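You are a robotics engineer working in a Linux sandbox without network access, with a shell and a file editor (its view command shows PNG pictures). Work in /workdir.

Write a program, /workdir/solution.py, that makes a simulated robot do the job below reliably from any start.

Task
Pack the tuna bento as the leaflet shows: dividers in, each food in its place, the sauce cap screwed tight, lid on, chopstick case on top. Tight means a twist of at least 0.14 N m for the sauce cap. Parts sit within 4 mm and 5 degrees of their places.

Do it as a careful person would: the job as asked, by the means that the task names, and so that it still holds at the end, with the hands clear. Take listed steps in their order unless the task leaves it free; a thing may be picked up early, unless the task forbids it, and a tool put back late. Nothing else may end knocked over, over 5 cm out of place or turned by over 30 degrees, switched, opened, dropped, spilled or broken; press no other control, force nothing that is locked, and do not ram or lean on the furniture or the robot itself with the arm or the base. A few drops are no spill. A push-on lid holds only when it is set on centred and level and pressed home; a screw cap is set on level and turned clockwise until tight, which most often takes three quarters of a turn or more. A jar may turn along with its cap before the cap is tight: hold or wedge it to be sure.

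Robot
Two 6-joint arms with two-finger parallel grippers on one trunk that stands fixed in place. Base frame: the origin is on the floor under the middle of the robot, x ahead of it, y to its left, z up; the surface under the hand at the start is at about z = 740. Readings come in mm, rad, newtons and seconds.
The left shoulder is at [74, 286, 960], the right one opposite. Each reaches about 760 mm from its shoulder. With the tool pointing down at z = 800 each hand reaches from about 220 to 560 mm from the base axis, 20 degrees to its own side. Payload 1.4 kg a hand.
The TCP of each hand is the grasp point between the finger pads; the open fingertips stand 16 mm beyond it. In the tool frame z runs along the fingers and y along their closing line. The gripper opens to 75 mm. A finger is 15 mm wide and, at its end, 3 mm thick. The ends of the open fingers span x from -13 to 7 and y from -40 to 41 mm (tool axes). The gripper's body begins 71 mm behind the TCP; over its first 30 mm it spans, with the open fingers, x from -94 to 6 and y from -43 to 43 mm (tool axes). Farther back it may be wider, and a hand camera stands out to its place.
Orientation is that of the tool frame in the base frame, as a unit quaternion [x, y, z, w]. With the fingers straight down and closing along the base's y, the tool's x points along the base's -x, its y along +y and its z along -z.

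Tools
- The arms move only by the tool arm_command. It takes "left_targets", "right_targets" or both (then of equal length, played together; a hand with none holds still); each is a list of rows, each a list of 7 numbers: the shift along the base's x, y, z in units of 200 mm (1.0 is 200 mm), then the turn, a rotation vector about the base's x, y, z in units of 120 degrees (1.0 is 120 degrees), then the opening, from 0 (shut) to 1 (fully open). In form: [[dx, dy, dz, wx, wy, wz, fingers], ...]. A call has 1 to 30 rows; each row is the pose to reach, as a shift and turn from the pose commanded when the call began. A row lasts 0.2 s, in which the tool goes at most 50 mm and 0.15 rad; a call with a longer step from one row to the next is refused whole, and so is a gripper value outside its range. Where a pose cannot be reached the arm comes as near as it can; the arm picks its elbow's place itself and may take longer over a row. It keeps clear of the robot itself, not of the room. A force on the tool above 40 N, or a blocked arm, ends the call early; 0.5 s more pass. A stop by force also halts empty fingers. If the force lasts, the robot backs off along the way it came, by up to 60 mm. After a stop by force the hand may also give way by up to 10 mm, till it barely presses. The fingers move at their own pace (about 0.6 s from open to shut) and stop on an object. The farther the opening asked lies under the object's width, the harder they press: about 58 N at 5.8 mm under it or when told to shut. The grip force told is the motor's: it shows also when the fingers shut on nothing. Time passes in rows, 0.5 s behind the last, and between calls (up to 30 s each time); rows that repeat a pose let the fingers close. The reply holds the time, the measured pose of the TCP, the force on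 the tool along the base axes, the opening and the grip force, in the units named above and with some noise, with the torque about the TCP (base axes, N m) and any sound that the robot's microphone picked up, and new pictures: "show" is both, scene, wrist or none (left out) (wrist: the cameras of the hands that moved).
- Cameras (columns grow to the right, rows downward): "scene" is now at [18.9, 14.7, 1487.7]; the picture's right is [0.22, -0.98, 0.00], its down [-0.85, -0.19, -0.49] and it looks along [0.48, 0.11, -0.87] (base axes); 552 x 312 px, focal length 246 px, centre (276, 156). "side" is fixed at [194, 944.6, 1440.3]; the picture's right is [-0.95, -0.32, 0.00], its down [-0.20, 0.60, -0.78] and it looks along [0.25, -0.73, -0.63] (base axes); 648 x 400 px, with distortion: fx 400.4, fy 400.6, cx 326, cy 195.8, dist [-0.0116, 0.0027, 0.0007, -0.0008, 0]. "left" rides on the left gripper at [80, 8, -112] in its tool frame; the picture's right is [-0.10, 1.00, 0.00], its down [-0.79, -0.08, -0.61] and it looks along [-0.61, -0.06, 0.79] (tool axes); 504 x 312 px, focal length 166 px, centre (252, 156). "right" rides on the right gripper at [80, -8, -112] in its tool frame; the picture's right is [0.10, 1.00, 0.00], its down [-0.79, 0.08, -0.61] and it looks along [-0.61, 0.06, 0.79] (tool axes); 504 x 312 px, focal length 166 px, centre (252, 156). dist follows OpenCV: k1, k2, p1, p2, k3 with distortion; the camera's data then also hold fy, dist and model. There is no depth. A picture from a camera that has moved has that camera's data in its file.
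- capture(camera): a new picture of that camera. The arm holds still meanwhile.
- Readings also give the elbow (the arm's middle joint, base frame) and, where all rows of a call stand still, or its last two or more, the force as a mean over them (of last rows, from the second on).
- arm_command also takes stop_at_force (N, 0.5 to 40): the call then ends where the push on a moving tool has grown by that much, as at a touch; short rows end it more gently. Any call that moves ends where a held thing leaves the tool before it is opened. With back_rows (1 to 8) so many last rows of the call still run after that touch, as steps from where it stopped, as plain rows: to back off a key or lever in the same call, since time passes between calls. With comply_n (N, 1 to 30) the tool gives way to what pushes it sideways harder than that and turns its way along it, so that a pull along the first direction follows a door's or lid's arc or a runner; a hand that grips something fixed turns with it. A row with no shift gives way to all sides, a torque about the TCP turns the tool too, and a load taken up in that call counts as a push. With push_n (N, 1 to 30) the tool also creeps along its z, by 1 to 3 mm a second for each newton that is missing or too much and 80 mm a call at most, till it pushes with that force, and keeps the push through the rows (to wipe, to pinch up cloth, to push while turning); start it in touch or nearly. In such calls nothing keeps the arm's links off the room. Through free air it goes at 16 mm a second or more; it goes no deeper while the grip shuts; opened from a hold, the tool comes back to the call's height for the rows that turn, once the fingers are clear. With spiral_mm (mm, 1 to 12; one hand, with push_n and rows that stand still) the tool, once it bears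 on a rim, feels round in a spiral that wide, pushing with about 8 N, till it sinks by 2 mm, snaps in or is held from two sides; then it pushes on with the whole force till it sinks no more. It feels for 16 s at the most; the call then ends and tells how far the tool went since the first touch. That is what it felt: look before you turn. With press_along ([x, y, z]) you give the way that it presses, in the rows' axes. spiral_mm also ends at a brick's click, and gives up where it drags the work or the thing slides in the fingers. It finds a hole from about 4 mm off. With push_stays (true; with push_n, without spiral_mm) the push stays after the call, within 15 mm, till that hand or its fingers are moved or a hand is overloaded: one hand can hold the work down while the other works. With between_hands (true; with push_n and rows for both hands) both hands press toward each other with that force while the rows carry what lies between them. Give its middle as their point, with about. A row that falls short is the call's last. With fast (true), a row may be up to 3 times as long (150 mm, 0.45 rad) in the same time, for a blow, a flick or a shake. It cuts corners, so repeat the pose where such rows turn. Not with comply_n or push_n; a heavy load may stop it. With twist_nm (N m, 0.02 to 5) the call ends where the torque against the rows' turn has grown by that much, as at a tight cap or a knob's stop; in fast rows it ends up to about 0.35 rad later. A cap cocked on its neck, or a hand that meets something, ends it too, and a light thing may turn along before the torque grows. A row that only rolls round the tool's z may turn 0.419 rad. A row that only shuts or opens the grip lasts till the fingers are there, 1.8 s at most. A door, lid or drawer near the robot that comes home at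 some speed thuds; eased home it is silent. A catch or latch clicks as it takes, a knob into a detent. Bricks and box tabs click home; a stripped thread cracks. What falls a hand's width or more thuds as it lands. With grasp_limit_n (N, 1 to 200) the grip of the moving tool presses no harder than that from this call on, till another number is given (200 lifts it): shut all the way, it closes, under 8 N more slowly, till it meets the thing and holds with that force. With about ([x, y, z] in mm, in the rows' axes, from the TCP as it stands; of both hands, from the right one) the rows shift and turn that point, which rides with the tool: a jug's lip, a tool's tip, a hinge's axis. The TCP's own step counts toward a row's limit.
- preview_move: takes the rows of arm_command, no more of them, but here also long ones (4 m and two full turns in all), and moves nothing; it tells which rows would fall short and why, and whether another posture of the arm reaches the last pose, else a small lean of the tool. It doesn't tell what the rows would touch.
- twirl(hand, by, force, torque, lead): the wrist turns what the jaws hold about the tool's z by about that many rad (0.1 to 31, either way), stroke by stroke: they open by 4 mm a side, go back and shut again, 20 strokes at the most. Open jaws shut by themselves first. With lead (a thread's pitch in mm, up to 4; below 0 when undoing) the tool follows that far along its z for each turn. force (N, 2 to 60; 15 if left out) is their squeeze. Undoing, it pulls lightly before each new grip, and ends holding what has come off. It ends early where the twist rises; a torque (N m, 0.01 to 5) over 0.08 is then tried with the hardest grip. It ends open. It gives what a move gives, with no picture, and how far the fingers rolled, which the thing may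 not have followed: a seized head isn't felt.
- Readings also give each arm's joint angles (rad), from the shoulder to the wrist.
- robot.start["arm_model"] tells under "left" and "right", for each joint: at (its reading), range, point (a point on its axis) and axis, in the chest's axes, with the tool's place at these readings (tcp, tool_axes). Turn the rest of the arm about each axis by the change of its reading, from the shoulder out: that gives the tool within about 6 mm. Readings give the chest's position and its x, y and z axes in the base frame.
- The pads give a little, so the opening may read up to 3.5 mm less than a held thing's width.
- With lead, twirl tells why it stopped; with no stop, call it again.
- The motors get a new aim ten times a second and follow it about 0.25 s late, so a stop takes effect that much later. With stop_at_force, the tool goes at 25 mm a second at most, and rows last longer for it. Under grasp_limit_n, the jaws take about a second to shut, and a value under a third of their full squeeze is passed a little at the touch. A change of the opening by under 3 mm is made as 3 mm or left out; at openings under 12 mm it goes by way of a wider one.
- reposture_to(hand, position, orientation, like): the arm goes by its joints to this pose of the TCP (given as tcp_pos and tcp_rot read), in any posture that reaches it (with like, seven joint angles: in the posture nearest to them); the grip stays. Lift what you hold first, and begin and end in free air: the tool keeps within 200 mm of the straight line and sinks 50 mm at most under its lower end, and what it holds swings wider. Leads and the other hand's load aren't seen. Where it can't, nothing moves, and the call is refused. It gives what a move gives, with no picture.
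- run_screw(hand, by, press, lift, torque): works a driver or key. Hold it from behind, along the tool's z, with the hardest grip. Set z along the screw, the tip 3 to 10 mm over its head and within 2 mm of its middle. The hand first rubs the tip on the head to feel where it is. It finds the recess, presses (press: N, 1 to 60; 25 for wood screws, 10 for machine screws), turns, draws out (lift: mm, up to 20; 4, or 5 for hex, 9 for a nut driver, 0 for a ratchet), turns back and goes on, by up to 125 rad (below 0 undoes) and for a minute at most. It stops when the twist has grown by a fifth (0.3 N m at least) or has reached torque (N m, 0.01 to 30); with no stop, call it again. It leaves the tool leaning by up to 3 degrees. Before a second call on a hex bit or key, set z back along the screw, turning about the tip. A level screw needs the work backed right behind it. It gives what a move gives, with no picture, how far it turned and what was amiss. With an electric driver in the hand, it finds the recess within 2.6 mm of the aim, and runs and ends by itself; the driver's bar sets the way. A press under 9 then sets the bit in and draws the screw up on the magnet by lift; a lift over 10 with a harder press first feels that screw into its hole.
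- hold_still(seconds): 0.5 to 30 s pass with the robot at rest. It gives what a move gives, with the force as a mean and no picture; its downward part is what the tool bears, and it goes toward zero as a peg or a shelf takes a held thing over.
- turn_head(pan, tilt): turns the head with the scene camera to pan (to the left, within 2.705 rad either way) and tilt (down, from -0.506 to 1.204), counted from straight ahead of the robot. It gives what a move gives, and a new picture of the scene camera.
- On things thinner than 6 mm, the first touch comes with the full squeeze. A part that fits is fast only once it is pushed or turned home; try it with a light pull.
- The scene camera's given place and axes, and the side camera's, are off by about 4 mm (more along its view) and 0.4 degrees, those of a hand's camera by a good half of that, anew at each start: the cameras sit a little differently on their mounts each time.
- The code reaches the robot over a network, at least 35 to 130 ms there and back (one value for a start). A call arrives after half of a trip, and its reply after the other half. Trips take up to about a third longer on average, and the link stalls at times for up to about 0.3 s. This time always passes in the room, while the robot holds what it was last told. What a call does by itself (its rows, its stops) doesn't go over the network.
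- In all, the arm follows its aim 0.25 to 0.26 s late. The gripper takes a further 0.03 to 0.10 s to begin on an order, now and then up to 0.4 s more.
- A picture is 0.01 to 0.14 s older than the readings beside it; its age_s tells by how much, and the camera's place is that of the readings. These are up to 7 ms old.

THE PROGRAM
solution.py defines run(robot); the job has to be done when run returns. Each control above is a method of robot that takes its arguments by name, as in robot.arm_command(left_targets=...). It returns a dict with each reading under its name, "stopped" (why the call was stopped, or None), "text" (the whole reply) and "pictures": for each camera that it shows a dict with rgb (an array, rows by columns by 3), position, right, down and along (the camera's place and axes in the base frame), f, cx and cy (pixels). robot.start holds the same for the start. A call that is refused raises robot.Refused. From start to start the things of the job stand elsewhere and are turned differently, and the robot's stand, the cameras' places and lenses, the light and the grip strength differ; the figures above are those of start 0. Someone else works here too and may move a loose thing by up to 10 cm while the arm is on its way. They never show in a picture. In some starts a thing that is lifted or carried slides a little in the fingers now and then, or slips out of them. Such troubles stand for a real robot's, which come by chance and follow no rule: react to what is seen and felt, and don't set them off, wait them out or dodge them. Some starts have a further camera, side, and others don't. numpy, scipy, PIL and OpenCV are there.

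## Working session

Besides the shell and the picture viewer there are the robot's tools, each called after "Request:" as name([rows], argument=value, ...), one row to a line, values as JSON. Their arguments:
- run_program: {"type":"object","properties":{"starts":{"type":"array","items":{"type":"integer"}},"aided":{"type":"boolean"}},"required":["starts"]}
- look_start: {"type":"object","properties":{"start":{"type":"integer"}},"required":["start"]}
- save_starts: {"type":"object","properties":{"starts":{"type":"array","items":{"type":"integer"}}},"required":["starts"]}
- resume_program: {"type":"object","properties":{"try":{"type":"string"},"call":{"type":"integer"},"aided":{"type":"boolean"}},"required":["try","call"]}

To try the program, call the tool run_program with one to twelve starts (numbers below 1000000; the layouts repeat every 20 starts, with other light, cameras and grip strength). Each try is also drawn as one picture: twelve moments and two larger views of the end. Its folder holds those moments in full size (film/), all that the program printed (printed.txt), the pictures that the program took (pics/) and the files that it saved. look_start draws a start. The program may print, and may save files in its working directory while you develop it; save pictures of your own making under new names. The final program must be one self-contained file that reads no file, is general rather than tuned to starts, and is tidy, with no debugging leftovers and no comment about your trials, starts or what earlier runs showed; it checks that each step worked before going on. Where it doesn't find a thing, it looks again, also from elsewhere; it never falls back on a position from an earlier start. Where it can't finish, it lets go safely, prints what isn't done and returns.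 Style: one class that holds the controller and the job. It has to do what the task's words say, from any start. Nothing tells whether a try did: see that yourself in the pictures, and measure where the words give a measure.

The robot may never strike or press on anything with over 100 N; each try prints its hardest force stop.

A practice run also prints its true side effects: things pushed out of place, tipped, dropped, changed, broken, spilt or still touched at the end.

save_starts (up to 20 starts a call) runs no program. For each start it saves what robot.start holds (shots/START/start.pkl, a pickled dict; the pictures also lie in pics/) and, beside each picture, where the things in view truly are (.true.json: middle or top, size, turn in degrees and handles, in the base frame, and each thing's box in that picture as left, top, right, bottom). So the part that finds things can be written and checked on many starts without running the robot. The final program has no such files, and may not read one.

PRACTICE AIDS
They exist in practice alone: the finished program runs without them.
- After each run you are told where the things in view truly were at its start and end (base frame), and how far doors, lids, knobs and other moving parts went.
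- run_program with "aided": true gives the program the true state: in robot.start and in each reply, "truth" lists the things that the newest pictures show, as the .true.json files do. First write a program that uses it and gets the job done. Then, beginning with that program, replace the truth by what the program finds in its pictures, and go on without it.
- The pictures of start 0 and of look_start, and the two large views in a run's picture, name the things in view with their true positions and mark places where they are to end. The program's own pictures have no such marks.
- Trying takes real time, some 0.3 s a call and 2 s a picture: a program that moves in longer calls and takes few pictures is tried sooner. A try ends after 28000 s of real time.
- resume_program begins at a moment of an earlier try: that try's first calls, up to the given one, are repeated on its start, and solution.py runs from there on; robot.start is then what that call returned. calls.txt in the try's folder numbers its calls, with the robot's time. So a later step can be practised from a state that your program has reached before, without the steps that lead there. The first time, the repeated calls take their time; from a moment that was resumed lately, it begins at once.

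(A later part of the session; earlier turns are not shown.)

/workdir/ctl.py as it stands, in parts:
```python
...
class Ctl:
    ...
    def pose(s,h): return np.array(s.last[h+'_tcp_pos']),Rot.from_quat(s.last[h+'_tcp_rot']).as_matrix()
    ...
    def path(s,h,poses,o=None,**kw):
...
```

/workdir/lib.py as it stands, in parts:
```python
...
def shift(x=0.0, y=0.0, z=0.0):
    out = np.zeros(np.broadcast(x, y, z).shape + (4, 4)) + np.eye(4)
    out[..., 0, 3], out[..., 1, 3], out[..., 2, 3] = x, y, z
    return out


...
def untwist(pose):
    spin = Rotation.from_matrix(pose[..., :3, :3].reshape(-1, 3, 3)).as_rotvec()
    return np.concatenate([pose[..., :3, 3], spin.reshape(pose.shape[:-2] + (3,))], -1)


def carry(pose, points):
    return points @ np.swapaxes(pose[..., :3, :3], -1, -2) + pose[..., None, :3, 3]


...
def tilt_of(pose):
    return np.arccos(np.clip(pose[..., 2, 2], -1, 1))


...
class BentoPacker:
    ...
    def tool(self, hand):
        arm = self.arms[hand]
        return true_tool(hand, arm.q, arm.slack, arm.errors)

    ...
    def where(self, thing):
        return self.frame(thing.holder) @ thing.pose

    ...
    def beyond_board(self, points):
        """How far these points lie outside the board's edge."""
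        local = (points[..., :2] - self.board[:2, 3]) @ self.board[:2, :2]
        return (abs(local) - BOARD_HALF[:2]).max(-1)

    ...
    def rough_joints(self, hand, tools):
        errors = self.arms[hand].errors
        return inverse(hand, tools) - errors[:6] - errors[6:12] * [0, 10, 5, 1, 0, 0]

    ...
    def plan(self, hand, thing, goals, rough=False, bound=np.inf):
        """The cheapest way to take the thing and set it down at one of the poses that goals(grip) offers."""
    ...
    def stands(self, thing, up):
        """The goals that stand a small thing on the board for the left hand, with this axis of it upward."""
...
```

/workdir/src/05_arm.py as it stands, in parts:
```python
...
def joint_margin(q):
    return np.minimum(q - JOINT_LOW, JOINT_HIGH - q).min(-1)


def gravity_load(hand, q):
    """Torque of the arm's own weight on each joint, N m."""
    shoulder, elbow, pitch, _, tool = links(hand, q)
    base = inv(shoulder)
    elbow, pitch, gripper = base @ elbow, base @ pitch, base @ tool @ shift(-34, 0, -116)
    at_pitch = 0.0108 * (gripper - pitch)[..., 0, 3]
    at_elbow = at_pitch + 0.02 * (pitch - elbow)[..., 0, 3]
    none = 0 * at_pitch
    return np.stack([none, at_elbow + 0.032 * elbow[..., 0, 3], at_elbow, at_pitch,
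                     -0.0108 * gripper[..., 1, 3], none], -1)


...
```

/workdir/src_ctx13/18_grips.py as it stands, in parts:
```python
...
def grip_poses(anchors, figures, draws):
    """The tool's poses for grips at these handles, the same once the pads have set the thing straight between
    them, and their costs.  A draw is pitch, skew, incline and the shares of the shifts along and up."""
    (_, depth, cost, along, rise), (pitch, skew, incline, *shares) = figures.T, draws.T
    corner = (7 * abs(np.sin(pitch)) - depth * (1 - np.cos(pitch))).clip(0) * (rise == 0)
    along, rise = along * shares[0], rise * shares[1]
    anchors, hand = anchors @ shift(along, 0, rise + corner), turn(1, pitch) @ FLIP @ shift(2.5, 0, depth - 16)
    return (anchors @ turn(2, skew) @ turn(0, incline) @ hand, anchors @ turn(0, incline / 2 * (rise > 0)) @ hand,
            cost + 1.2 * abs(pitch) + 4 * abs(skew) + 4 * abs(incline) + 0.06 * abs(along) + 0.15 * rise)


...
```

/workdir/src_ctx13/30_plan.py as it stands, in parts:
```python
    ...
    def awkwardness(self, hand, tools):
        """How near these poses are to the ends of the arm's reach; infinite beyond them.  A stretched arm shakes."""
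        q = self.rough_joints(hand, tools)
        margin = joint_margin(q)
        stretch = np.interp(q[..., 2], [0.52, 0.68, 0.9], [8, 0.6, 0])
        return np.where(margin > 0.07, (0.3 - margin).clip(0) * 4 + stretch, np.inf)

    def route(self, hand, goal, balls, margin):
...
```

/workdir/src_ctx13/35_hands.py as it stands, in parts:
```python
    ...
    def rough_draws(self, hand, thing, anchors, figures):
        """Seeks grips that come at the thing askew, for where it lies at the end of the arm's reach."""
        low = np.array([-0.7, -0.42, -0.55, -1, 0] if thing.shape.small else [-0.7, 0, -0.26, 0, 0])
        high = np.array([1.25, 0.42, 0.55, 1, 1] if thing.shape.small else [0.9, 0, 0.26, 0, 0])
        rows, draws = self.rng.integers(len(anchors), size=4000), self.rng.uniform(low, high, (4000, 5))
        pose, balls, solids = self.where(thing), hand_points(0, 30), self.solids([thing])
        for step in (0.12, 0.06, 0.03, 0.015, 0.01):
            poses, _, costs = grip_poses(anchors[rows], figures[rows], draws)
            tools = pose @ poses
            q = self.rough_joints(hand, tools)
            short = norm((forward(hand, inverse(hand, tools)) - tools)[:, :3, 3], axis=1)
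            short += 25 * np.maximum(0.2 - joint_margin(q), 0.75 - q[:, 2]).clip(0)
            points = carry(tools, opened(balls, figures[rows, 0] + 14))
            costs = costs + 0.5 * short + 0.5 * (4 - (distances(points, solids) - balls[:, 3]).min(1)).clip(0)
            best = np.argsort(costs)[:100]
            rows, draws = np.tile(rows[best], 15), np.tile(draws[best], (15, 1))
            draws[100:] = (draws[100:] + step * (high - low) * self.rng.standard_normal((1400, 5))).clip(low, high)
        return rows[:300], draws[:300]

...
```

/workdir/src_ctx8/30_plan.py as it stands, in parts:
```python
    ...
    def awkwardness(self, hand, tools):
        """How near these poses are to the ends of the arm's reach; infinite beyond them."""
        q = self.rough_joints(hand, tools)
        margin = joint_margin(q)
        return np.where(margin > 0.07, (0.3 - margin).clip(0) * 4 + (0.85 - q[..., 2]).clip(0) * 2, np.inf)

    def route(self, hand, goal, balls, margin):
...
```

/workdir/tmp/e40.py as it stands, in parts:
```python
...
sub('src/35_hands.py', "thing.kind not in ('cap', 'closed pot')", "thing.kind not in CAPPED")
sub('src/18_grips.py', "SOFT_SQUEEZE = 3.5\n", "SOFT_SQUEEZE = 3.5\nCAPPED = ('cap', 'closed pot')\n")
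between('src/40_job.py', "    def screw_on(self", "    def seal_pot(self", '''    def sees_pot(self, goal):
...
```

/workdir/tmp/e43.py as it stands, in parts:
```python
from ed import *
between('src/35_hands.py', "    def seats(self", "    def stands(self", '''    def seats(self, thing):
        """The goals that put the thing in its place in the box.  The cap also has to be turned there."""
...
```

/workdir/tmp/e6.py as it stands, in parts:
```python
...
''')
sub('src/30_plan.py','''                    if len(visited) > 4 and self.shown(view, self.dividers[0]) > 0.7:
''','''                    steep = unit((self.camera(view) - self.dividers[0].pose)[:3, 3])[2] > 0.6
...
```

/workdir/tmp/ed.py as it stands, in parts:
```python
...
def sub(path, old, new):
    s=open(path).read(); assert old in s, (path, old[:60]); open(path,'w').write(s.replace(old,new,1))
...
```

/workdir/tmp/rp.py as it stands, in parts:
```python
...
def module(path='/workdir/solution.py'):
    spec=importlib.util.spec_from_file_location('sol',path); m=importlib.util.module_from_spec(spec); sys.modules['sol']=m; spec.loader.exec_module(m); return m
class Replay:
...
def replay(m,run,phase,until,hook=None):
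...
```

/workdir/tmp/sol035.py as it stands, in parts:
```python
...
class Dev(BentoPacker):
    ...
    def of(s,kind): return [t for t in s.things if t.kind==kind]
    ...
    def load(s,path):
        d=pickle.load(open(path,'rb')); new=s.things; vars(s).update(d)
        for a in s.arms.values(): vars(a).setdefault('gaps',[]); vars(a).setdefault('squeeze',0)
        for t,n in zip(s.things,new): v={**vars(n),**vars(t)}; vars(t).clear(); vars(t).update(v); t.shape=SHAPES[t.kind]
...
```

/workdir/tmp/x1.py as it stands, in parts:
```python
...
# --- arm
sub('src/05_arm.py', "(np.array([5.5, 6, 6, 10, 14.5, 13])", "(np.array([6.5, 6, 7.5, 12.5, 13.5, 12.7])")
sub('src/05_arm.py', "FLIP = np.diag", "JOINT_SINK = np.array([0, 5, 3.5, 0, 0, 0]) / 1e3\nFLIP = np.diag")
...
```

```bash
cd /workdir && cat src/25_track.py src/27_find.py | cut -c1-200 | sed -n 1,440p
```

```text
    # ------------------------------------------------------------ seeing

    def view_of(self, camera, picture):
        view = make_view(picture)
        if camera in self.arms:
            arm = self.arms[camera]
            tool = view.pose @ inv(CAMERA_MOUNT[camera])
            arm.gaps.append((forward(camera, arm.q) - tool)[:3, 3])
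            self.joints_moved(arm, inverse(camera, shift(*np.median(arm.gaps[-41:], 0)) @ tool))
            view.hand, view.q, view.slack = camera, arm.q, arm.slack
            mask_hand(view, arm.width)
        spots = np.c_[tuple(grid(np.linspace(-0.9, 0.9, 30), np.linspace(-0.95, 0.95, 70), [1]))] * BOARD_HALF
        board = shift(470, 80, BOARD_Z - 5) if self.board is None else self.board
        pixels, seen = look_up(view, project(view, carry(inv(self.camera(view)) @ board, spots)))
        balance = board_balance(pixels[seen])
        if balance is not None:
            self.gains.setdefault(camera, []).append(balance)
        develop(view, picture['rgb'], np.median(self.gains.get(camera, [np.ones(3)])[-9:], 0))
        return view

    def picture(self, hand):
        """A view from the hand's camera, taken again if the arm had not yet come to rest."""
        for _ in range(3):
            before = self.arms[hand].q
            view = self.view_of(hand, self.robot.capture(camera=hand)['pictures'][hand])
            if abs(view.q - before).max() < 0.01:
                break
        return view

    def camera(self, view):
        if view.hand is None:
            return view.pose
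        errors = self.arms[view.hand].errors
        return true_tool(view.hand, view.q, view.slack, errors) @ true_mount(view.hand, errors)

    def frame(self, holder):
        """A thing's pose is kept in the frame of what holds it: a hand, the box, or None for the room."""
        return np.eye(4) if holder is None else self.where(self.box) if holder == 'box' else self.tool(holder)

    def where(self, thing):
        return self.frame(thing.holder) @ thing.pose

    def known(self, without=()):
        return [thing for thing in self.things if thing.pose is not None and thing not in without
                and (thing.holder != 'box' or self.box.pose is not None)]

    def blocks(self, frame=np.eye(4), without=()):
        """The boxes that stand for all known things but these, in this frame."""
        known = self.known(without)
        into = [shift(*-thing.shape.boxes[:, 0].T) @ inv(self.where(thing)) @ frame for thing in known]
        return (np.concatenate(into + [np.zeros((0, 4, 4))]),
                np.concatenate([thing.shape.boxes[:, 1] for thing in known] + [np.zeros((0, 3))]))

    def spread(self, thing, pose, sideways, up, tilt, yaw):
        """Covariance in a thing's own frame, from spreads along and about the room's axes."""
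        yaw = yaw if thing.shape.period or tilt_of(pose) > 1 else 0
        axes = np.kron(np.eye(2), pose[:3, :3])
        return axes.T @ np.diag(np.square([sideways, sideways, up, tilt, tilt, yaw])) @ axes

    def assume(self, thing, pose, cov, holder=None):
        """Starts a thing's estimate afresh from its pose in the room."""
        thing.pose, thing.holder, thing.ignored = inv(self.frame(holder)) @ pose, holder, False
        self.cov[thing.rows], self.cov[:, thing.rows] = 0, 0
        self.cov[np.ix_(thing.rows, thing.rows)] = cov

    def loosen(self, thing, sideways, up=0.0, tilt=0.0, yaw=0.0):
        self.cov[np.ix_(thing.rows, thing.rows)] += self.spread(thing, self.where(thing), sideways, up, tilt, yaw)

    def expect(self, view, thing, change=np.zeros(84)):
        """The thing's pose in the camera's frame, and its slopes by the arms' errors, the box's pose and its own."""
        changes = change + np.vstack([np.zeros(84), 1e-5 * np.eye(84)])
        errors = {hand: arm.errors + changes[:, arm.rows] for hand, arm in self.arms.items()}
        camera = true_tool(view.hand, view.q, view.slack, errors[view.hand]) @ true_mount(view.hand, errors[view.hand])
        frame = np.eye(4)
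        if thing.holder == 'box':
            frame = self.where(self.box) @ twist(changes[:, self.box.rows])
        elif thing.holder:
            arm = self.arms[thing.holder]
            frame = true_tool(thing.holder, arm.q, arm.slack, errors[thing.holder])
        poses = inv(camera) @ frame @ thing.pose @ twist(changes[:, 78:])
        return poses[0], untwist(inv(poses[0]) @ poses[1:]).T / 1e-5

    def fuse(self, view, thing, seen, info):
        """Kalman update with a pose seen by a hand's camera.  Returns how unlikely it was, or None if it is refused."""
        rows = np.r_[:78, thing.rows]
        ray, (depth, tilt) = inv(seen)[:3, 3], (0.5, 0.8) if thing.holder == view.hand else (0.05, 0.04)
        shaded = thing.holder == 'box' and thing.shape.small and thing not in (self.pot, self.cap)
        noise = np.diag(np.square([1.5 if shaded else 0.15] * 3
                                  + [tilt if thing.shape.small else 0.2 / thing.shape.half.max()] * 3))
        noise[:3, :3] += np.outer(ray, ray) * depth**2 * thing.shape.small
        change = np.zeros(len(self.cov))
        for _ in range(3):
            expected, slopes = self.expect(view, thing, change[rows])
            news = untwist(inv(expected) @ seen) + slopes @ change[rows]
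            shared = self.cov[:, rows] @ slopes.T
            narrowing = np.eye(6) + info @ (1.01 * slopes @ shared[rows] + noise)
            trust = np.linalg.solve(narrowing, info)
            change = shared @ trust @ news
        if news @ trust @ news > 35:
            return None
        self.cov = self.cov - shared @ trust @ shared.T
        self.cov = (self.cov + self.cov.T) / 2
        for arm in self.arms.values():
            arm.errors = arm.errors + change[arm.rows]
        for other in self.things:
            if other.pose is not None:
                other.pose = other.pose @ twist(change[other.rows])
        return news @ trust @ news + np.linalg.slogdet(narrowing)[1]

    def observe(self, view, thing):
        """Looks for the thing where it is expected and takes in what the view shows.

        Returns how well the view bears the estimate out, or 0 if the thing isn't there.
        """
        rows, shape = np.r_[:78, thing.rows], thing.shape
        pose, slopes = self.expect(view, thing)
        cov = slopes @ self.cov[np.ix_(rows, rows)] @ slopes.T
        blocks = self.blocks(self.camera(view), [thing])
        if thing.holder == view.hand and self.arms[view.hand].width > 18:
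            view = SimpleNamespace(**{**vars(view), 'free': np.ones_like(view.free)})
        blur = np.sqrt(np.trace(cov[:3, :3]) + np.trace(cov[3:, 3:]) * shape.half.max()**2)
        start, _, share = search(view, shape, pose, cov, blocks, self.rng, int(np.clip(2 * np.log(blur), 0, 7)))
        if blur > 8:
            cov = cov * (8 / blur)**2 + np.diag(np.square([1.5] * 3 + [0.015] * 3))
        starts = [(start, (3, 2, 2) if shape.small or blur < 4 else (8, 5, 3, 2, 2))]
        starts += [(pose, (5, 3, 2, 2))] * (shape.small or shape.lined)
        starts += [(start, (16, 10, 6, 3, 2, 2))] * bool(shape.lined and blur > 12)
        seen, info, found = max((fit_edges(view, shape, each, 4 * cov, blocks, reaches) for each, reaches in starts),
                                key=lambda fit: fit[2])
        self.stats = share, found, start, seen
        if shape.lined:
            needed = 0.25 if self.lid.holder == view.hand else 0.42
        else:
            needed = 0.55 if share < 0.2 else 0.4 if shape.small else 0.3
        fits = raw_side_fits(view, seen, blocks) if thing.kind == 'tuna' else 1
        if found < needed or fits < 0.3:
            return 0
        surprise = self.fuse(view, thing, seen, info)
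        return 0 if surprise is None else found * fits * np.exp(-surprise / 70)

    def snapshot(self):
        return self.cov.copy(), [thing.pose for thing in self.things], [arm.errors.copy() for arm in self.arms.values()]

    def restore(self, cov, poses, errors):
        self.cov = cov.copy()
        for thing, pose in zip(self.things, poses):
            thing.pose = pose
        for arm, values in zip(self.arms.values(), errors):
            arm.errors = values.copy()

    def choose(self, views, thing, ways):
        """Keeps that one of the ways (pose, covariance) for the thing which the views bear out best, and tells how well."""
        trials = [(0, self.snapshot())]
        for pose, cov in ways:
            self.assume(thing, pose, cov, thing.holder)
            likelihood = 1 - 0.1 * tilt_of(pose) * (thing.tumbled and tilt_of(pose) > 1)
            trials.append((likelihood * sum(self.observe(view, thing) for view in views), self.snapshot()))
            self.restore(*trials[0][1])
        merit, state = max(trials, key=lambda trial: trial[0])
        self.restore(*state)
        self.merits = [trial[0] for trial in trials]
        return merit / len(views)

    def shown(self, view, thing):
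        """The share of the thing's outline that ought to show in the view."""
        camera = self.camera(view)
        points = carry(inv(camera) @ self.where(thing), corner_points(thing.shape) * [1, 1, 0] + [0, 0, thing.shape.half[2]])
        free = look_up(view, project(view, points))[1] & (points[:, 2] > 30)
        return np.mean(free & ~hidden(np.zeros(3), points, self.blocks(camera, [thing])))

    # ------------------------------------------------------------ finding

    def in_box(self, points):
        if self.box.pose is None or self.box.holder:
            return np.zeros(points.shape[:-1], bool)
        local = (points[..., :2] - self.box.pose[:2, 3]) @ self.box.pose[:2, :2]
        return (abs(local) < self.box.shape.half[:2]).all(-1)

    def box_level(self):
        """The height at which things rest within the box's outline: on its floor, or on its lid."""
        return BOARD_Z + 27.5 + (FLOOR_Z if self.box.shape.lined else LID_Z - 1)

    def beyond_board(self, points):
        """How far these points lie outside the board's edge."""
        local = (points[..., :2] - self.board[:2, 3]) @ self.board[:2, :2]
        return (abs(local) - BOARD_HALF[:2]).max(-1)

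    def outward(self, point):
        return unit(self.beyond_board(point + np.eye(3)) - self.beyond_board(point))

    def resting(self, thing, pose, height):
        """The ways in which the thing may rest at about this place and turn: poses, each with its covariance."""
        sideways, yaw = 4 + thing.shape.half.max() / 30, min(0.2, 5 / thing.shape.half.max())
        at = lambda level: shift(z=level + height - pose[2, 3]) @ pose
        flat = lambda level, up, tilt: (at(level), self.spread(thing, pose, sideways, up, tilt, yaw))
        if self.board is None:
            return [flat(BOARD_Z, 3, 0.025)]
        if thing is not self.box and self.in_box(pose[:3, 3]):
            floor = self.box_level()
            return [flat(floor, 0.5, 0.01), flat(floor + 6, 5, 0.3), flat(floor + 24, 8, 0.3)]
        beyond = self.beyond_board(pose[:3, 3])
        if not thing.shape.small:
            corners = self.beyond_board(carry(pose, corner_points(thing.shape, 50)))
            if corners.max() < 0 or corners.min() > 10:
                return [flat(BOARD_Z if beyond < 0 else TABLE_Z, 0.5, 0.003)]
            return [flat(BOARD_Z - 1 if beyond < 0 else TABLE_Z + 3, 2, 0.025)]
        outward = self.outward(pose[:3, 3])
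        reach = (corner_points(thing.shape) @ pose[:3, :3].T @ outward).max()
        ways = [flat(BOARD_Z, 0.7, 0.01)] * bool(beyond < 8) + [flat(TABLE_Z, 0.7, 0.01)] * bool(beyond > reach - 8)
        edge, axis = shift(*(pose[:3, 3] - beyond * outward)[:2], BOARD_Z), np.cross([0, 0, 1], outward)
        for spans in ((1.25, 1.12), (1.65, 1.4)) * bool(-2 < beyond < reach + 16):
            leaning, steeper = (edge @ twist(np.r_[0, 0, 0, np.arcsin(min(10 / (span * reach), 0.8)) * axis])
                                @ shift(*(span - 1) * reach * outward - pose[:3, 3] + [0, 0, height]) @ pose
                                for span in spans)
            step = untwist(inv(leaning) @ steeper)
            ways.append((leaning, self.spread(thing, leaning, 3.5, 1, 0.02, yaw) + np.outer(step, step)))
        return ways

    def variants(self, thing, pose, count):
        """The ways in which the thing may rest at about this pose, on any of its sides, lying in so many directions."""
        place, ways = shift(*pose[:2, 3]) @ turn(2, np.arctan2(-pose[0, 1], pose[1, 1])), []
        for way, (rest, height) in enumerate(resting_turns(thing.kind, thing.tumbled)):
            if not way or thing.tumbled or self.beyond_board(pose[:3, 3]) > 0:
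                directions = 1 if abs(rest[2, 2]) > 0.5 else 2 if thing.shape.period else count
                for yaw in np.arange(directions) * 2 * np.pi / directions:
                    ways += self.resting(thing, place @ turn(2, yaw) @ rest, height)[:2 if way else None]
        return ways

    def rated(self, sights, thing, pose, cov):
        """The best pose near this one, with how much the views that show it best speak for it."""
        def clarity(view, to_camera, _):
            points = carry(to_camera @ pose, thing.shape.points[::8])
            return np.mean(look_up(view, project(view, points))[1] * (points[:, 2] > 30))**3 / norm(points.mean(0))

        fits, weights = [], np.array([clarity(*sight) for sight in sights])
        for k in np.argsort(-weights)[:min(3, (weights > 0.3 * weights.max()).sum())]:
            view, to_camera, blocks = sights[k]
            seen, area, share = search(view, thing.shape, to_camera @ pose, cov, blocks, self.rng)
            fits.append((weights[k], area, share, outline_share(view, thing.shape, seen, blocks), inv(to_camera) @ seen))
        if not fits:
            return SimpleNamespace(outline=0)
        weights, *figures, poses = (np.array(column) for column in zip(*fits))
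        area, share, outline = np.average(figures, 1, weights)
        pose = poses[np.argmax(weights * figures[2] * figures[1])]
        return SimpleNamespace(kind=thing.kind, pose=pose, cov=cov, share=share, outline=outline,
                               merit=area * share * outline * (0.8 if tilt_of(pose) > 1 else 1))

    def candidates(self, views, thing, region, count):
        """Where in the region (least x and y, greatest x and y) a thing of this kind may be, the likeliest first."""
        sights, found = [], []
        ground = np.stack(np.meshgrid(np.arange(*region[::2], CELL), np.arange(*region[1::2], CELL), BOARD_Z,
                                      indexing='ij'), -1)[:, :, 0]
        if thing.shape.small:
            ground[..., 2] += (TABLE_Z - BOARD_Z) * (self.beyond_board(ground) / 20).clip(0, 1)
        ground[self.in_box(ground), 2] = self.box_level()
        for view in views:
            camera = self.camera(view)
            into, half = blocks = self.blocks(camera, [thing])
            mask = (half[:, :2].min(1) < 50) | (not thing.shape.small)
            into, half = into[mask], half[mask]
            if self.leaflet:
                into, half = np.r_[into, [inv(self.leaflet[0]) @ camera]], np.r_[half, [self.leaflet[1]]]
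            sights.append((covered(view, (into, half)), inv(camera), blocks))
        for way, (rest, height) in enumerate(resting_turns(thing.kind, thing.tumbled)):
            top = ground + [0, 0, 2 * height - 4 if thing.shape.small else height]
            for match in matches(sights, thing.shape, rest, top, count):
                if not way or thing.tumbled or self.beyond_board(match[:3, 3]) > 0:
                    found += [self.rated(sights, thing, *each) for each in self.variants(thing, match, 2)]
        found = [each for each in found if each.outline > 0.3 and each.share * each.outline > (0.02 if thing.shape.lined else 0.06)]
        return sorted(found, key=lambda each: -each.merit)

    def forget(self, thing):
        if thing.pose is not None:
            rolled = bool(thing.kind in NARROW and tilt_of(self.where(thing)) > 1)
            thing.heading, thing.ambiguous = self.where(thing)[:3, 2 * rolled], thing.ambiguous or rolled
        thing.ambiguous = thing.ambiguous or thing.tumbled and thing.kind in NARROW
        thing.pose, thing.holder, thing.seated = None, None, False

    def vacant(self, thing, pose):
        return distances(carry(pose, corner_points(thing.shape) * 0.5), self.solids(room=False)).min() > 0

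    def identify(self, views, things, region):
        """Gives these things the free places that suit them best in the views; returns those that got none."""
        missing, found = list(things), []
        for thing in missing:
            self.forget(thing)
        for kind in sorted({thing.kind for thing in missing}):
            alike = [thing for thing in missing if thing.kind == kind]
            found += self.candidates(views, alike[0], region, len(alike) + 3)
        for each in sorted(found, key=lambda each: -each.merit):
            thing = next((thing for thing in missing if thing.kind == each.kind), None)
            if thing is not None and self.vacant(thing, each.pose):
                inside = thing is not self.box and self.in_box(each.pose[:3, 3])
                flip = turn(2, thing.shape.period * (each.pose[:3, 0] @ thing.heading < 0))
                axes = np.kron(np.eye(2), flip[:3, :3])
                self.assume(thing, each.pose @ flip, axes.T @ each.cov @ axes, 'box' if inside else None)
                self.noted(thing, each, found)
                missing = [other for other in missing if other is not thing]
        return missing

    def noted(self, thing, each, found):
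        pass

    def look_over(self, hand, points, heights, count):
        """Pictures that show these points from near by and from several sides."""
        self.use(hand)
        arm, views = self.arms[hand], []
        tools, shows = self.outlooks(hand, points, heights)
        eyes = (tools @ CAMERA_MOUNT[hand])[:, :3, 3]
        rays, q = points - eyes[:, None], self.joints_for(hand, tools)
        worth = shows * np.minimum(160 / norm(rays, axis=2), 1) * (-4 * unit(rays)[..., 2] - 2.5).clip(0, 1)
        rays = unit(rays)
        for _ in range(3 * count):
            gain = lambda some: worth[some].sum(1) * (1 - 0.08 * abs(q[some] - arm.q).max(1))
            best = np.argsort(-gain(np.arange(len(q))))[:40]
            if len(views) == count or not worth[best].any():
                break
            blocks = self.blocks(without=[thing for thing in self.things if thing.shape.small])
            clear = self.clearance(tools[best], self.bulk(hand, 75)) > arm.margin
            worth[best] *= clear[:, None] * ~np.array([hidden(eye, points, blocks) for eye in eyes[best]])
            best = best[np.argmax(gain(best))]
            if worth[best].any() and self.travel(hand, q[best], 75):
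                views.append(self.picture(hand))
                self.take_bearings(views[-1])
                worth *= np.where(worth[best] > 0, 0.6 * (1 - (rays * rays[best]).sum(2).clip(0)**6), 1)
            worth[best] = 0
        return views

    def take_bearings(self, view):
        """Whatever large things the view shows keep the arm's errors known."""
        for thing in self.known():
            near = norm((self.where(thing) - self.camera(view))[:3, 3]) < (650 if thing is self.box else 330)
            if near and not (thing.shape.small or thing.doubtful or thing.holder) and self.shown(view, thing) > 0.5:
                self.observe(view, thing)

    def nearer_hand(self, point):
        return 'left' if point[1] > 0 else 'right'

    def views_round(self, thing, point, radius):
        """Pictures that show the thing if it is within this radius of the point, and that area's bounds."""
        extent, low = (radius, 800) if thing.shape.small else (radius + 100, 890)
        spots = np.c_[tuple(grid(*(np.linspace(-0.7, 0.7, 4) * extent + point[k] for k in (0, 1)), [BOARD_Z + 25]))]
        views = self.look_over(self.nearer_hand(point), spots, (low, low + 60 + radius / 2), 2 + (radius > 50))
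        return views, np.r_[point[:2] - radius, point[:2] + radius]

    def look_for(self, thing, point, radius):
        """Looks for the thing within this radius of the point, and tells how well the pictures bear it out."""
        views, region = self.views_round(thing, point, radius)
        if not views or self.identify(views, [thing], region):
            return 0
        self.examined = thing
        return self.choose(views, thing, self.variants(thing, self.where(thing), 12))

    def table_views(self, count):
        """Pictures of the whole working area, and that area's bounds."""
        x, y = self.board[:2, 3]
        region = np.array([x - 210, y - 560, x + 230, y + 680])
        spots = np.c_[tuple(grid(np.arange(*region[::2], 55), np.arange(*region[1::2], 55), [BOARD_Z + 15]))]
        sides = {'left': spots[:, 1] > y - 60, 'right': spots[:, 1] < y}
        return [view for hand in SIDE for view in self.look_over(hand, spots[sides[hand]], (900, 1010), count)], region

    def likely_spots(self, thing, views, region):
        spots = []
        for each in self.candidates(views, thing, region, 6) if views else []:
            if self.vacant(thing, each.pose) and all(norm(each.pose[:3, 3] - spot) > 25 for spot in spots):
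                spots.append(each.pose[:3, 3])
        return spots

    def leads(self, thing):
        """Where to look for the thing, within what radius and how sure to be of it: where it was, then round about,
        then all over the table.  Wood and lacquer may pass for tuna, which therefore has to be seen better."""
        sure = 0.38 if thing.kind == 'tuna' else 0.3
        if thing.pose is not None:
            point = self.where(thing)[:3, 3]
            yield point, 30 if thing.shape.small else 140, sure
            if thing.shape.small:
                for spot in self.likely_spots(thing, *self.views_round(thing, point, 140))[:2]:
                    yield spot, 30, sure
        for needed in (sure, 0.3):
            for spot in self.likely_spots(thing, *self.table_views(5))[:4]:
                yield spot, 30, needed
            thing.tumbled = True

    def locate(self, thing):
        """Makes sure where an unknown or doubtful thing is."""
        if thing.holder in SIDE or thing.pose is not None and not thing.doubtful:
            return
        if any(self.held('left') is each for each in (self.box, self.lid)):
            self.unload('left')
        for point, radius, needed in self.leads(thing):
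            if self.look_for(thing, point, radius) > needed:
                thing.doubtful = False
                return
            self.forget(thing)
        thing.ignored = True
        raise RuntimeError(f'the {thing.kind} is not to be found')

    def survey(self):
        """Finds the box and the dividers' rack from the head, learns the arms' errors there, then finds the rest."""
        for hand in SIDE:
            self.park(hand)
        rack = SimpleNamespace(kind='rack', shape=SHAPES['rack'], tumbled=False)
        for pan, tilt in ((0.1, 1.05), (0.4, 0.95), (-0.2, 0.95), (0.1, 0.8)):
            views = [self.view_of('scene', self.robot.turn_head(pan=pan, tilt=tilt)['pictures']['scene'])]
            if not self.identify(views, [self.box], (200, -400, 800, 600)):
                racks = self.candidates(views, rack, (200, -400, 800, 600), 4)
                if racks:
                    break
        else:
            raise RuntimeError('the box and the dividers are not to be found')
        slot = shift(*racks[0].pose[:2, 3], BOARD_Z + 17) @ turn(2, wrap(yaw_of(racks[0].pose) + np.pi / 2, np.pi))
        self.set_room(slot @ shift(38))
        pose = slot @ shift(38) @ turn(2, np.pi / 2)
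        head_error = np.zeros((len(self.cov), 2))
        for thing, pose, yaw in ((self.dividers[0], pose, 0.02), (self.box, self.box.pose, 0.04)):
            pose = shift(*pose[:2, 3], BOARD_Z + thing.shape.half[2]) @ turn(2, yaw_of(pose))
            self.assume(thing, pose, self.spread(thing, pose, 4, 0.5, 0.003, yaw))
            head_error[thing.rows[:3]] = 8 * pose[:2, :3].T
        self.cov += head_error @ head_error.T
        for hand in SIDE:
            self.calibrate(hand)
            self.set_room(self.dividers[0].pose @ turn(2, -np.pi / 2))
            for divider, y in zip(self.dividers[1:], (38, 76)):
                pose = self.dividers[0].pose @ shift(y=y)
                self.assume(divider, pose, self.spread(divider, pose, 4, 0.5, 0.004, 0.015))
        views, region = self.table_views(5)
        self.set_room(self.dividers[0].pose @ turn(2, -np.pi / 2))
        self.identify(views, [self.lid, self.case], region)
        self.identify(views, [thing for thing in self.things if thing.shape.small], region)
        for thing in self.known([self.box] + self.dividers):
            thing.doubtful = self.beyond_board(thing.pose[:3, 3]) > -14 or thing is self.pot
            across = thing.pose[:3, 0] @ self.outward(thing.pose[:3, 3])
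            if thing.kind == 'rice ball' and thing.doubtful and abs(across) > 0.45:
                self.assume(thing, *self.resting(thing, levelled(thing.shape, thing.pose)[0] @ turn(2, np.pi * (across < 0)), 14.5)[0])
                thing.ambiguous = True
```

```bash
cd /workdir && cat > tmp/f1.py <<'E'
from rp import *
m=module(); np.set_printoptions(precision=2,suppress=True,linewidth=170)
from numpy.linalg import inv,norm
got={}
def hook(s):
    old=s.take
    def take(th,way):
        got.setdefault('way',way); got.setdefault('th',th); got.setdefault('P',s.where(th)); 
        if 'saved' not in got: pickle.dump({k:v for k,v in vars(s).items() if k not in('robot','obs','t0','take')},open('/workdir/tmp/f1.state','wb')); got['saved']=1
        return old(th,way)
    s.take=take
s=replay(m,'036_15','rice',580,hook)
way,th=got['way'],got['th']; g=way.grip
print('planned',got['P']); print('now',s.where(th))
T=s.where(th)@g.pose
print('tool',T); print('q',s.rough_joints('left',T),s.arms['left'].q)
print('ball in tool',inv(g.pose)); print('ball in tool now',inv(s.tool('left'))@s.where(th))
print(s.arms['left'].errors.reshape(6,6)[:4]/m.DEG)
print(s.board, s.beyond_board(s.where(th)[:3,3]))
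E
python tmp/f1.py 2>&1 | tail -40
```

```text
[556] t=0 ===== rice
placing the rice ball: no hand can take the rice ball
[556] t=0 setback 1
[561] t=1011  look for rice ball [704.77  21.42 754.49] 30 from 556 0.65 tilt 0
placing the rice ball: no hand can take the rice ball
[561] t=1011 setback 2
[565] t=1017  look for rice ball [702.85  22.23 754.67] 30 from 561 0.63 tilt 0
[565] t=1017 PICK rice ball left [703.64  21.39 754.62] tilt 0 tool tilt 48 askew 16 open 41/31 cost 7.2/9.8 -> [429.52 -19.2  767.16] yaw 89 tilt 5
[580] t=1035  see rice ball  FAILED 0.11 0.53
[581] t=1035  grasp miss [ 3.22  0.41  0.39  2.48 -1.74  3.57] width 40.9 force 0.0
planned [[  0.7   -0.71  -0.   703.64]
 [  0.71   0.7    0.    21.39]
 [  0.    -0.     1.   754.62]
 [  0.     0.     0.     1.  ]]
now [[  0.75  -0.66   0.01 702.59]
 [  0.66   0.75  -0.    21.88]
 [ -0.     0.01   1.   754.72]
 [  0.     0.     0.     1.  ]]
tool [[ -0.18   0.73   0.66 682.05]
 [  0.81   0.49  -0.32  40.21]
 [ -0.56   0.48  -0.68 767.95]
 [  0.     0.     0.     1.  ]]
q [-0.44  1.31  0.77  0.18 -0.04 -0.77] [-0.46  1.34  0.71  0.21  0.03 -0.69]
ball in tool [[  0.4    0.72  -0.56 -11.03]
 [  0.87  -0.1    0.48  -0.39]
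 [  0.29  -0.68  -0.67  28.47]
 [  0.     0.     0.     1.  ]]
ball in tool now [[ 0.33  0.75 -0.57 -8.59]
 [ 0.88 -0.03  0.47 -1.91]
 [ 0.34 -0.66 -0.67 28.46]
 [ 0.    0.    0.    1.  ]]
[[ 0.4   0.33 -0.01  2.22  1.49  2.79]
 [ 0.    0.03 -0.02  0.29 -0.01  0.  ]
 [ 0.18  0.14  0.05  0.07  0.09  0.07]
 [-0.02  0.02  0.   -0.04 -0.02  0.  ]]
[[  1.    -0.02   0.   492.24]
 [  0.02   1.     0.   175.89]
 [  0.     0.     1.   745.  ]
 [  0.     0.     0.     1.  ]] 46.32315047333827
```

```bash
cd /workdir; grep -h "PICK.*askew [1-9]" runs/03[0-9]_start*/log.txt -A3 | grep -v "^--" | cut -c1-190 | head -60
```

```text
[246] t=461 PICK omelette left [392.2 376.7 767.4] tilt 78 tool tilt 11 askew 1 open 42/22 cost 3.1/3.4 -> [343.7   5.1 763.5] yaw -89 tilt 89
[256] t=479  grasp miss [-1.8  1.6 -0.6  0.2 -0.7  0.1] width 16.6 force 33.1
[266] t=496 PICK omelette left [254.4 336.  762.9] tilt 90 tool tilt 0 askew 0 open 42/22 cost 0.2/0.4 -> [343.7   5.1 763.1] yaw 90 tilt 90
[278] t=521  grasp miss [ 0.8  1.3 -0.7  0.   0.1  0.2] width 17.0 force 34.1
[307] t=571 PICK omelette left [288.1 383.7 762.9] tilt 90 tool tilt 0 askew 1 open 42/22 cost 0.2/0.4 -> [343.7   5.1 763. ] yaw 90 tilt 90
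[314] t=582  grasp miss [-1.   0.9  0.4 -0.2  0.   0.6] width 17.0 force 33.3
[323] t=595 PICK omelette left [251.9 334.6 762.9] tilt 90 tool tilt 0 askew 0 open 42/22 cost 0.2/0.5 -> [343.7   5.1 763. ] yaw 90 tilt 90
[332] t=607  grasp miss [-2.7 -1.7 -0.2  0.1 -0.5  0.2] width 16.6 force 34.5
[151] t=332 PICK rice ball right [679.   -4.6 754.5] tilt 0 tool tilt 46 askew 15 open 40/31 cost 6.0/8.2 -> [376.2  16.3 769.1] yaw -90 tilt 15
[159] t=351  grasp miss [0.1 0.2 0.7 0.  0.2 0.2] width 31.8 force 3.5
[168] t=365 PICK rice ball left [372.4  20.7 764.5] tilt 0 tool tilt 0 askew 0 open 51/31 cost 0.2/0.9 -> [376.2  16.3 764.5] yaw 90 tilt 0
[172] t=382  see rice ball  FAILED -1.00 0.01
[117] t=266 PICK box left [597.   43.4 776.9] tilt 0 tool tilt 16 askew 1 open 25/5 cost 0.5/0.5 -> [510.4 301.4 777.5] yaw 89 tilt 0
[130] t=280  grasp miss [ 0.1  1.2 -0.9 -0.1 -0.   0.1] width 4.7 force 58.0
[135] t=288  see case  FAILED 0.61 0.92
[140] t=296 state saved box
[213] t=418 PICK rice ball right [ 704.7 -310.1  754. ] tilt 0 tool tilt 39 askew 11 open 52/31 cost 3.8/5.4 -> [365.7 147.9 765.7] yaw -30 tilt 3
[229] t=443  grasp miss [ 0.2  0.8 -1.2  0.1  0.4  0.1] width 29.9 force 4.6
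[234] t=452  see short divider  FAILED 0.80 0.21
[239] t=460 PICK rice ball left [364.5 145.7 764.5] tilt 0 tool tilt 0 askew 0 open 51/31 cost 0.2/1.6 -> [365.7 147.9 764.5] yaw -90 tilt 0
[793] t=1197 PICK rice ball right [681.4  -3.5 754.3] tilt 0 tool tilt 46 askew 16 open 41/31 cost 6.8/8.7 -> [373.6  19.4 769.3] yaw -50 tilt 14
[807] t=1220  grasp miss [-1.1  0.3 -0.2  0.2 -0.1 -0. ] width 29.2 force 6.0
[816] t=1235 PICK rice ball left [369.6  25.2 764.5] tilt 0 tool tilt 0 askew 0 open 51/31 cost 0.2/0.7 -> [373.6  19.4 764.5] yaw 90 tilt 0
[828] t=1262  GAUGE 27.8 [90]
[1466] t=2162 PICK lid left [384.6 824.9 751.1] tilt 0 tool tilt 36 askew 1 open 53/33 cost 1.2/3.9 -> [460.4 507.8 809.5] yaw 120 tilt 0
[1491] t=2194  grasp miss [ 2.4 -1.4  2.2  0.5  0.8 -0.3] width 35.1 force 26.5
[1496] t=2209  see box  FAILED -0.47 0.07
[1496] t=2209  see box  FAILED -0.44 0.07
[1513] t=2244 PICK lid left [382.9 824.9 751.1] tilt 0 tool tilt 36 askew 1 open 53/33 cost 1.2/3.8 -> [460.  507.2 809.9] yaw 120 tilt 0
[1533] t=2269  grasp miss [ 1.8 -0.7  2.6  0.7  0.7  0.1] width 35.1 force 26.1
[1538] t=2284  see box  FAILED -0.53 0.08
[1538] t=2284  see box  FAILED -0.49 0.11
[1558] t=2325 PICK lid left [381.7 823.7 751.2] tilt 0 tool tilt 35 askew 1 open 53/33 cost 1.2/3.7 -> [461.3 507.9 810.3] yaw 120 tilt 0
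[1571] t=2342  grasp miss [ 2.3  0.2  2.5  0.1  0.8 -0. ] width 35.1 force 25.9
[1576] t=2357  see box  FAILED -0.49 0.12
[1576] t=2357  see box  FAILED -0.45 0.11
[622] t=1053 PICK rice ball right [ 682.8 -308.8  763.5] tilt 18 tool tilt 32 askew 17 open 41/31 cost 5.7/8.4 -> [362.6 -42.  770.1] yaw 129 tilt 16
[643] t=1084  grasp miss [ 3.9  0.4  1.6 -0.4  0.2  0.1] width 34.0 force 6.2
[653] t=1101 PICK rice ball left [370.7 -46.6 764.6] tilt 0 tool tilt 0 askew 0 open 68/48 cost 0.2/1.3 -> [431.4 287.1 774.1] yaw 91 tilt 0
[662] t=1121  grasp miss [ 1.3 -1.3  2.   0.3  0.4  0.1] width 47.0 force 2.4
[728] t=1157 PICK rice ball left [298.4 322.6 765.5] tilt 90 tool tilt 0 askew 1 open 49/29 cost 0.2/0.6 -> [358.3  -1.7 765.6] yaw 90 tilt 90
[740] t=1178  grasp miss [ 0.3  2.2 -1.1 -0.7 -0.1 -0.1] width 27.9 force 4.4
[749] t=1194 PICK rice ball left [299.4 322.7 765.5] tilt 90 tool tilt 33 askew 0 open 68/48 cost 1.8/3.4 -> [358.3  -1.7 767.4] yaw -40 tilt 12
[759] t=1207  grasp miss [ 0.1 -0.2  0.8  0.2  0.3 -0. ] width 46.6 force 3.6
[638] t=1097 PICK rice ball left [314.7 461.  765.5] tilt 90 tool tilt 0 askew 1 open 49/29 cost 0.2/1.1 -> [394.   64.4 765.7] yaw 130 tilt 90
[649] t=1112  grasp miss [-1.1 -1.2 -1.1  0.4 -0.2 -0.3] width 27.8 force 4.5
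[658] t=1126 PICK rice ball left [313.9 462.2 765.5] tilt 90 tool tilt 45 askew 0 open 68/48 cost 2.4/3.2 -> [394.   64.4 764.5] yaw 0 tilt 0
[669] t=1144  grasp miss [ 0.8  0.8  0.  -0.1  0.3  0. ] width 46.6 force 3.9
[1135] t=1942 PICK case left [217.4  96.9 750.6] tilt 0 tool tilt 5 askew 5 open 36/22 cost 1.8/1.8 -> [355.7 526.5 749. ] yaw 149 tilt 0
[1148] t=1961  grasp miss [ 0.3  0.5  1.1 -0.  -0.1 -0.2] width 21.2 force 24.5
[1159] t=1982 PICK case left [327.6 631.6 749.2] tilt 0 tool tilt 8 askew 0 open 42/22 cost 0.9/1.1 -> [466.3 266.  817.7] yaw 89 tilt 0
[1166] t=1991  grasp miss [-0.5  0.8  0.7 -0.1 -0.1  0.1] width 21.4 force 23.1
[558] t=1010 PICK rice ball right [ 686.9 -307.   761.8] tilt 16 tool tilt 34 askew 31 open 39/31 cost 4.8/6.2 -> [363.3 -38.9 766.5] yaw 130 tilt 5
[579] t=1042  grasp miss [ 3.3 -1.1 -0.7  0.6  0.   0.1] width 34.0 force 5.8
[589] t=1059 PICK rice ball left [363.3 -37.5 764.5] tilt 0 tool tilt 0 askew 0 open 68/48 cost 0.2/1.3 -> [534.7 419.5 774.2] yaw -91 tilt 0
[601] t=1081  grasp miss [-0.9 -0.2 -1.   0.1 -0.3  0.1] width 46.2 force 3.7
[638] t=1063 PICK rice ball right [677.2   1.5 754.6] tilt 0 tool tilt 38 askew 16 open 40/31 cost 6.4/8.3 -> [389.  -41.4 766.1] yaw 51 tilt 3
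[648] t=1082  GAUGE rice ball 31.8 31.0 [89]
[648] t=1082  grasp miss [ 0.2  0.4 -0.4  0.  -0.   0.2] width 30.3 force 5.9
[649] t=1084.8 arm_command {'stopped': 'stopped in row 6 (right hand): the held thing left the tool; the commanded pose is now the measured one'}
```

```bash
cd /workdir && cat > tmp/f2.py <<'E'
from rp import *
import time
m=module(); np.set_printoptions(precision=2,suppress=True,linewidth=170)
from numpy.linalg import inv,norm
os.chdir('/workdir/tmp/rp')
s=m.Dev(Replay('/workdir/runs/036_start15',9)); s.load('/workdir/tmp/f1.state')
th=max(s.of('rice ball'),key=lambda t:t.pose[0,3]); P0=th.pose.copy(); th.shunned=[]
for dx in (-10,-5,0,4,8,12):
    th.pose=m.shift(dx,-0.45*dx)@P0
    for seed in range(2):
        t=time.time(); up=np.eye(3)[2]; out=[]
        for hand in m.SIDE:
            w=s.plan(hand,th,s.stands(th,up),True,21)
            if w is None: out.append(hand+' none'); continue
            g=w.grip; T=th.pose@g.pose; tip=m.carry(g.pose,np.array([[-2,0,16.]]))[0]
            out.append('%s cost %.1f/%.1f q %s tip %s askew %.0f tilt %.0f open %.0f'%(hand,g.cost,w.cost,s.rough_joints(hand,T),tip.round(1),norm(m.untwist(inv(g.pose)@g.held)[3:])/m.DEG,m.tilt_of(T@m.FLIP)/m.DEG,g.opening))
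        print(dx,*out,'%.1fs'%(time.time()-t))
E
python tmp/f2.py
```

```text
-10 left cost 6.8/9.7 q [-0.44  1.34  0.68  0.29 -0.   -0.56] tip [ 0.9 13.4  1.8] askew 11 tilt 45 open 39 right none 2.4s
-10 left cost 6.6/9.5 q [-0.46  1.32  0.72  0.25  0.04 -0.58] tip [ 0.3 12.2  3.3] askew 12 tilt 46 open 39 right none 2.2s
-5 left cost 6.7/9.3 q [-0.47  1.33  0.72  0.2   0.08 -0.64] tip [ 0.3 11.5  3.4] askew 14 tilt 48 open 40 right none 2.1s
-5 left cost 7.5/10.2 q [-0.42  1.3   0.8   0.17 -0.13 -0.82] tip [ 0.3 11.6  3. ] askew 21 tilt 47 open 43 right none 2.1s
0 left cost 7.5/10.1 q [-0.44  1.32  0.75  0.18 -0.06 -0.76] tip [ 0.3 14.6  2.8] askew 18 tilt 48 open 42 right none 2.2s
0 left cost 7.5/10.2 q [-0.45  1.35  0.68  0.24 -0.   -0.68] tip [ 0.3 14.7  1.8] askew 15 tilt 47 open 41 right none 1.9s
4 left none right none 1.5s
4 left cost 8.0/10.6 q [-0.44  1.35  0.7   0.2  -0.05 -0.77] tip [ 0.3 14.8  2.6] askew 18 tilt 48 open 42 right none 2.3s
8 left none right none 1.9s
8 left cost 9.7/12.3 q [-0.42  1.36  0.7   0.18 -0.13 -0.88] tip [ 0.4 13.1  2. ] askew 24 tilt 49 open 44 right none 2.0s
12 left cost 11.4/14.0 q [-0.45  1.39  0.64  0.19 -0.01 -0.8 ] tip [ 0.4 14.7  2. ] askew 20 tilt 50 open 42 right none 1.7s
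12 left cost 10.9/13.5 q [-0.45  1.39  0.65  0.19 -0.01 -0.79] tip [ 0.4 15.   2.5] askew 19 tilt 50 open 42 right none 2.0s
```

```bash
cd /workdir && cp -r src src_ctx14 && cat tmp/ed.py && python - <<'E'
import sys; sys.path.insert(0,'tmp')
from ed import *
sub('src/18_grips.py',"cost + 1.2 * abs(pitch) + 4 * abs(skew) + 4 * abs(incline) + 0.06 * abs(along) + 0.15 * rise)",
 "cost + 1.2 * abs(pitch) + 4 * abs(skew) + 4 * abs(incline) + 0.15 * rise\n            + np.interp(abs(along), [0, 8, 16], [0, 0.5, 4.5]))")
sub('src/35_hands.py',"""            short += 25 * np.maximum(0.2 - joint_margin(q), 0.75 - q[:, 2]).clip(0)
""","""            short += 25 * (0.15 - joint_margin(q)).clip(0) + 2 * stretch(q)
""")
sub('src/30_plan.py','''        """How near these poses are to the ends of the arm's reach; infinite beyond them.  A stretched arm shakes."""
        q = self.rough_joints(hand, tools)
        margin = joint_margin(q)
        stretch = np.interp(q[..., 2], [0.52, 0.68, 0.9], [8, 0.6, 0])
        return np.where(margin > 0.07, (0.3 - margin).clip(0) * 4 + stretch, np.inf)
''','''        """How near these poses are to the ends of the arm's reach; infinite beyond them."""
        q = self.rough_joints(hand, tools)
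        margin = joint_margin(q)
        return np.where(margin > 0.07, (0.3 - margin).clip(0) * 4 + stretch(q), np.inf)
''')
sub('src/05_arm.py','''def gravity_load(''','''def stretch(q):
    """The cost of a nearly straight elbow, which lets the arm shake."""
    return np.interp(q[..., 2], [0.52, 0.6, 0.68, 0.9], [8, 2.2, 0.6, 0])


def gravity_load(''')
E
./build.sh exp/j1.py; python tmp/f2.py
```

```text
import os; os.chdir('/workdir')
def sub(path, old, new):
    s=open(path).read(); assert old in s, (path, old[:60]); open(path,'w').write(s.replace(old,new,1))
def between(path, a, b, new):
    s=open(path).read(); i=s.index(a); j=s.index(b,i) if b else len(s); open(path,'w').write(s[:i]+new+s[j:])
-10 left cost 6.7/9.3 q [-0.47  1.34  0.71  0.2   0.04 -0.68] tip [0.3 2.8 2.2] askew 15 tilt 48 open 40 right none 2.0s
-10 left cost 6.5/9.2 q [-0.46  1.35  0.69  0.24  0.04 -0.62] tip [0.3 6.4 1.9] askew 13 tilt 47 open 40 right none 1.7s
-5 left cost 7.0/9.6 q [-0.47  1.34  0.73  0.17  0.04 -0.71] tip [0.4 7.1 3.1] askew 16 tilt 48 open 41 right none 1.8s
-5 left cost 7.9/10.6 q [-0.45  1.36  0.68  0.2  -0.05 -0.79] tip [ 0.4 -0.3  2.4] askew 20 tilt 49 open 42 right none 2.0s
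0 left none right none 1.5s
0 left cost 9.1/11.7 q [-0.44  1.36  0.69  0.2  -0.09 -0.82] tip [0.8 6.3 1.4] askew 21 tilt 48 open 43 right none 1.8s
4 left none right none 1.4s
4 left cost 9.1/11.7 q [-0.47  1.37  0.69  0.17  0.04 -0.76] tip [ 0.4 10.1  3.1] askew 18 tilt 49 open 41 right none 2.0s
8 left none right none 1.8s
8 left none right none 1.4s
12 left none right none 1.4s
12 left cost 12.8/15.4 q [-0.45  1.38  0.66  0.18 -0.02 -0.81] tip [ 0.4 15.   2.8] askew 20 tilt 50 open 42 right none 1.9s
```

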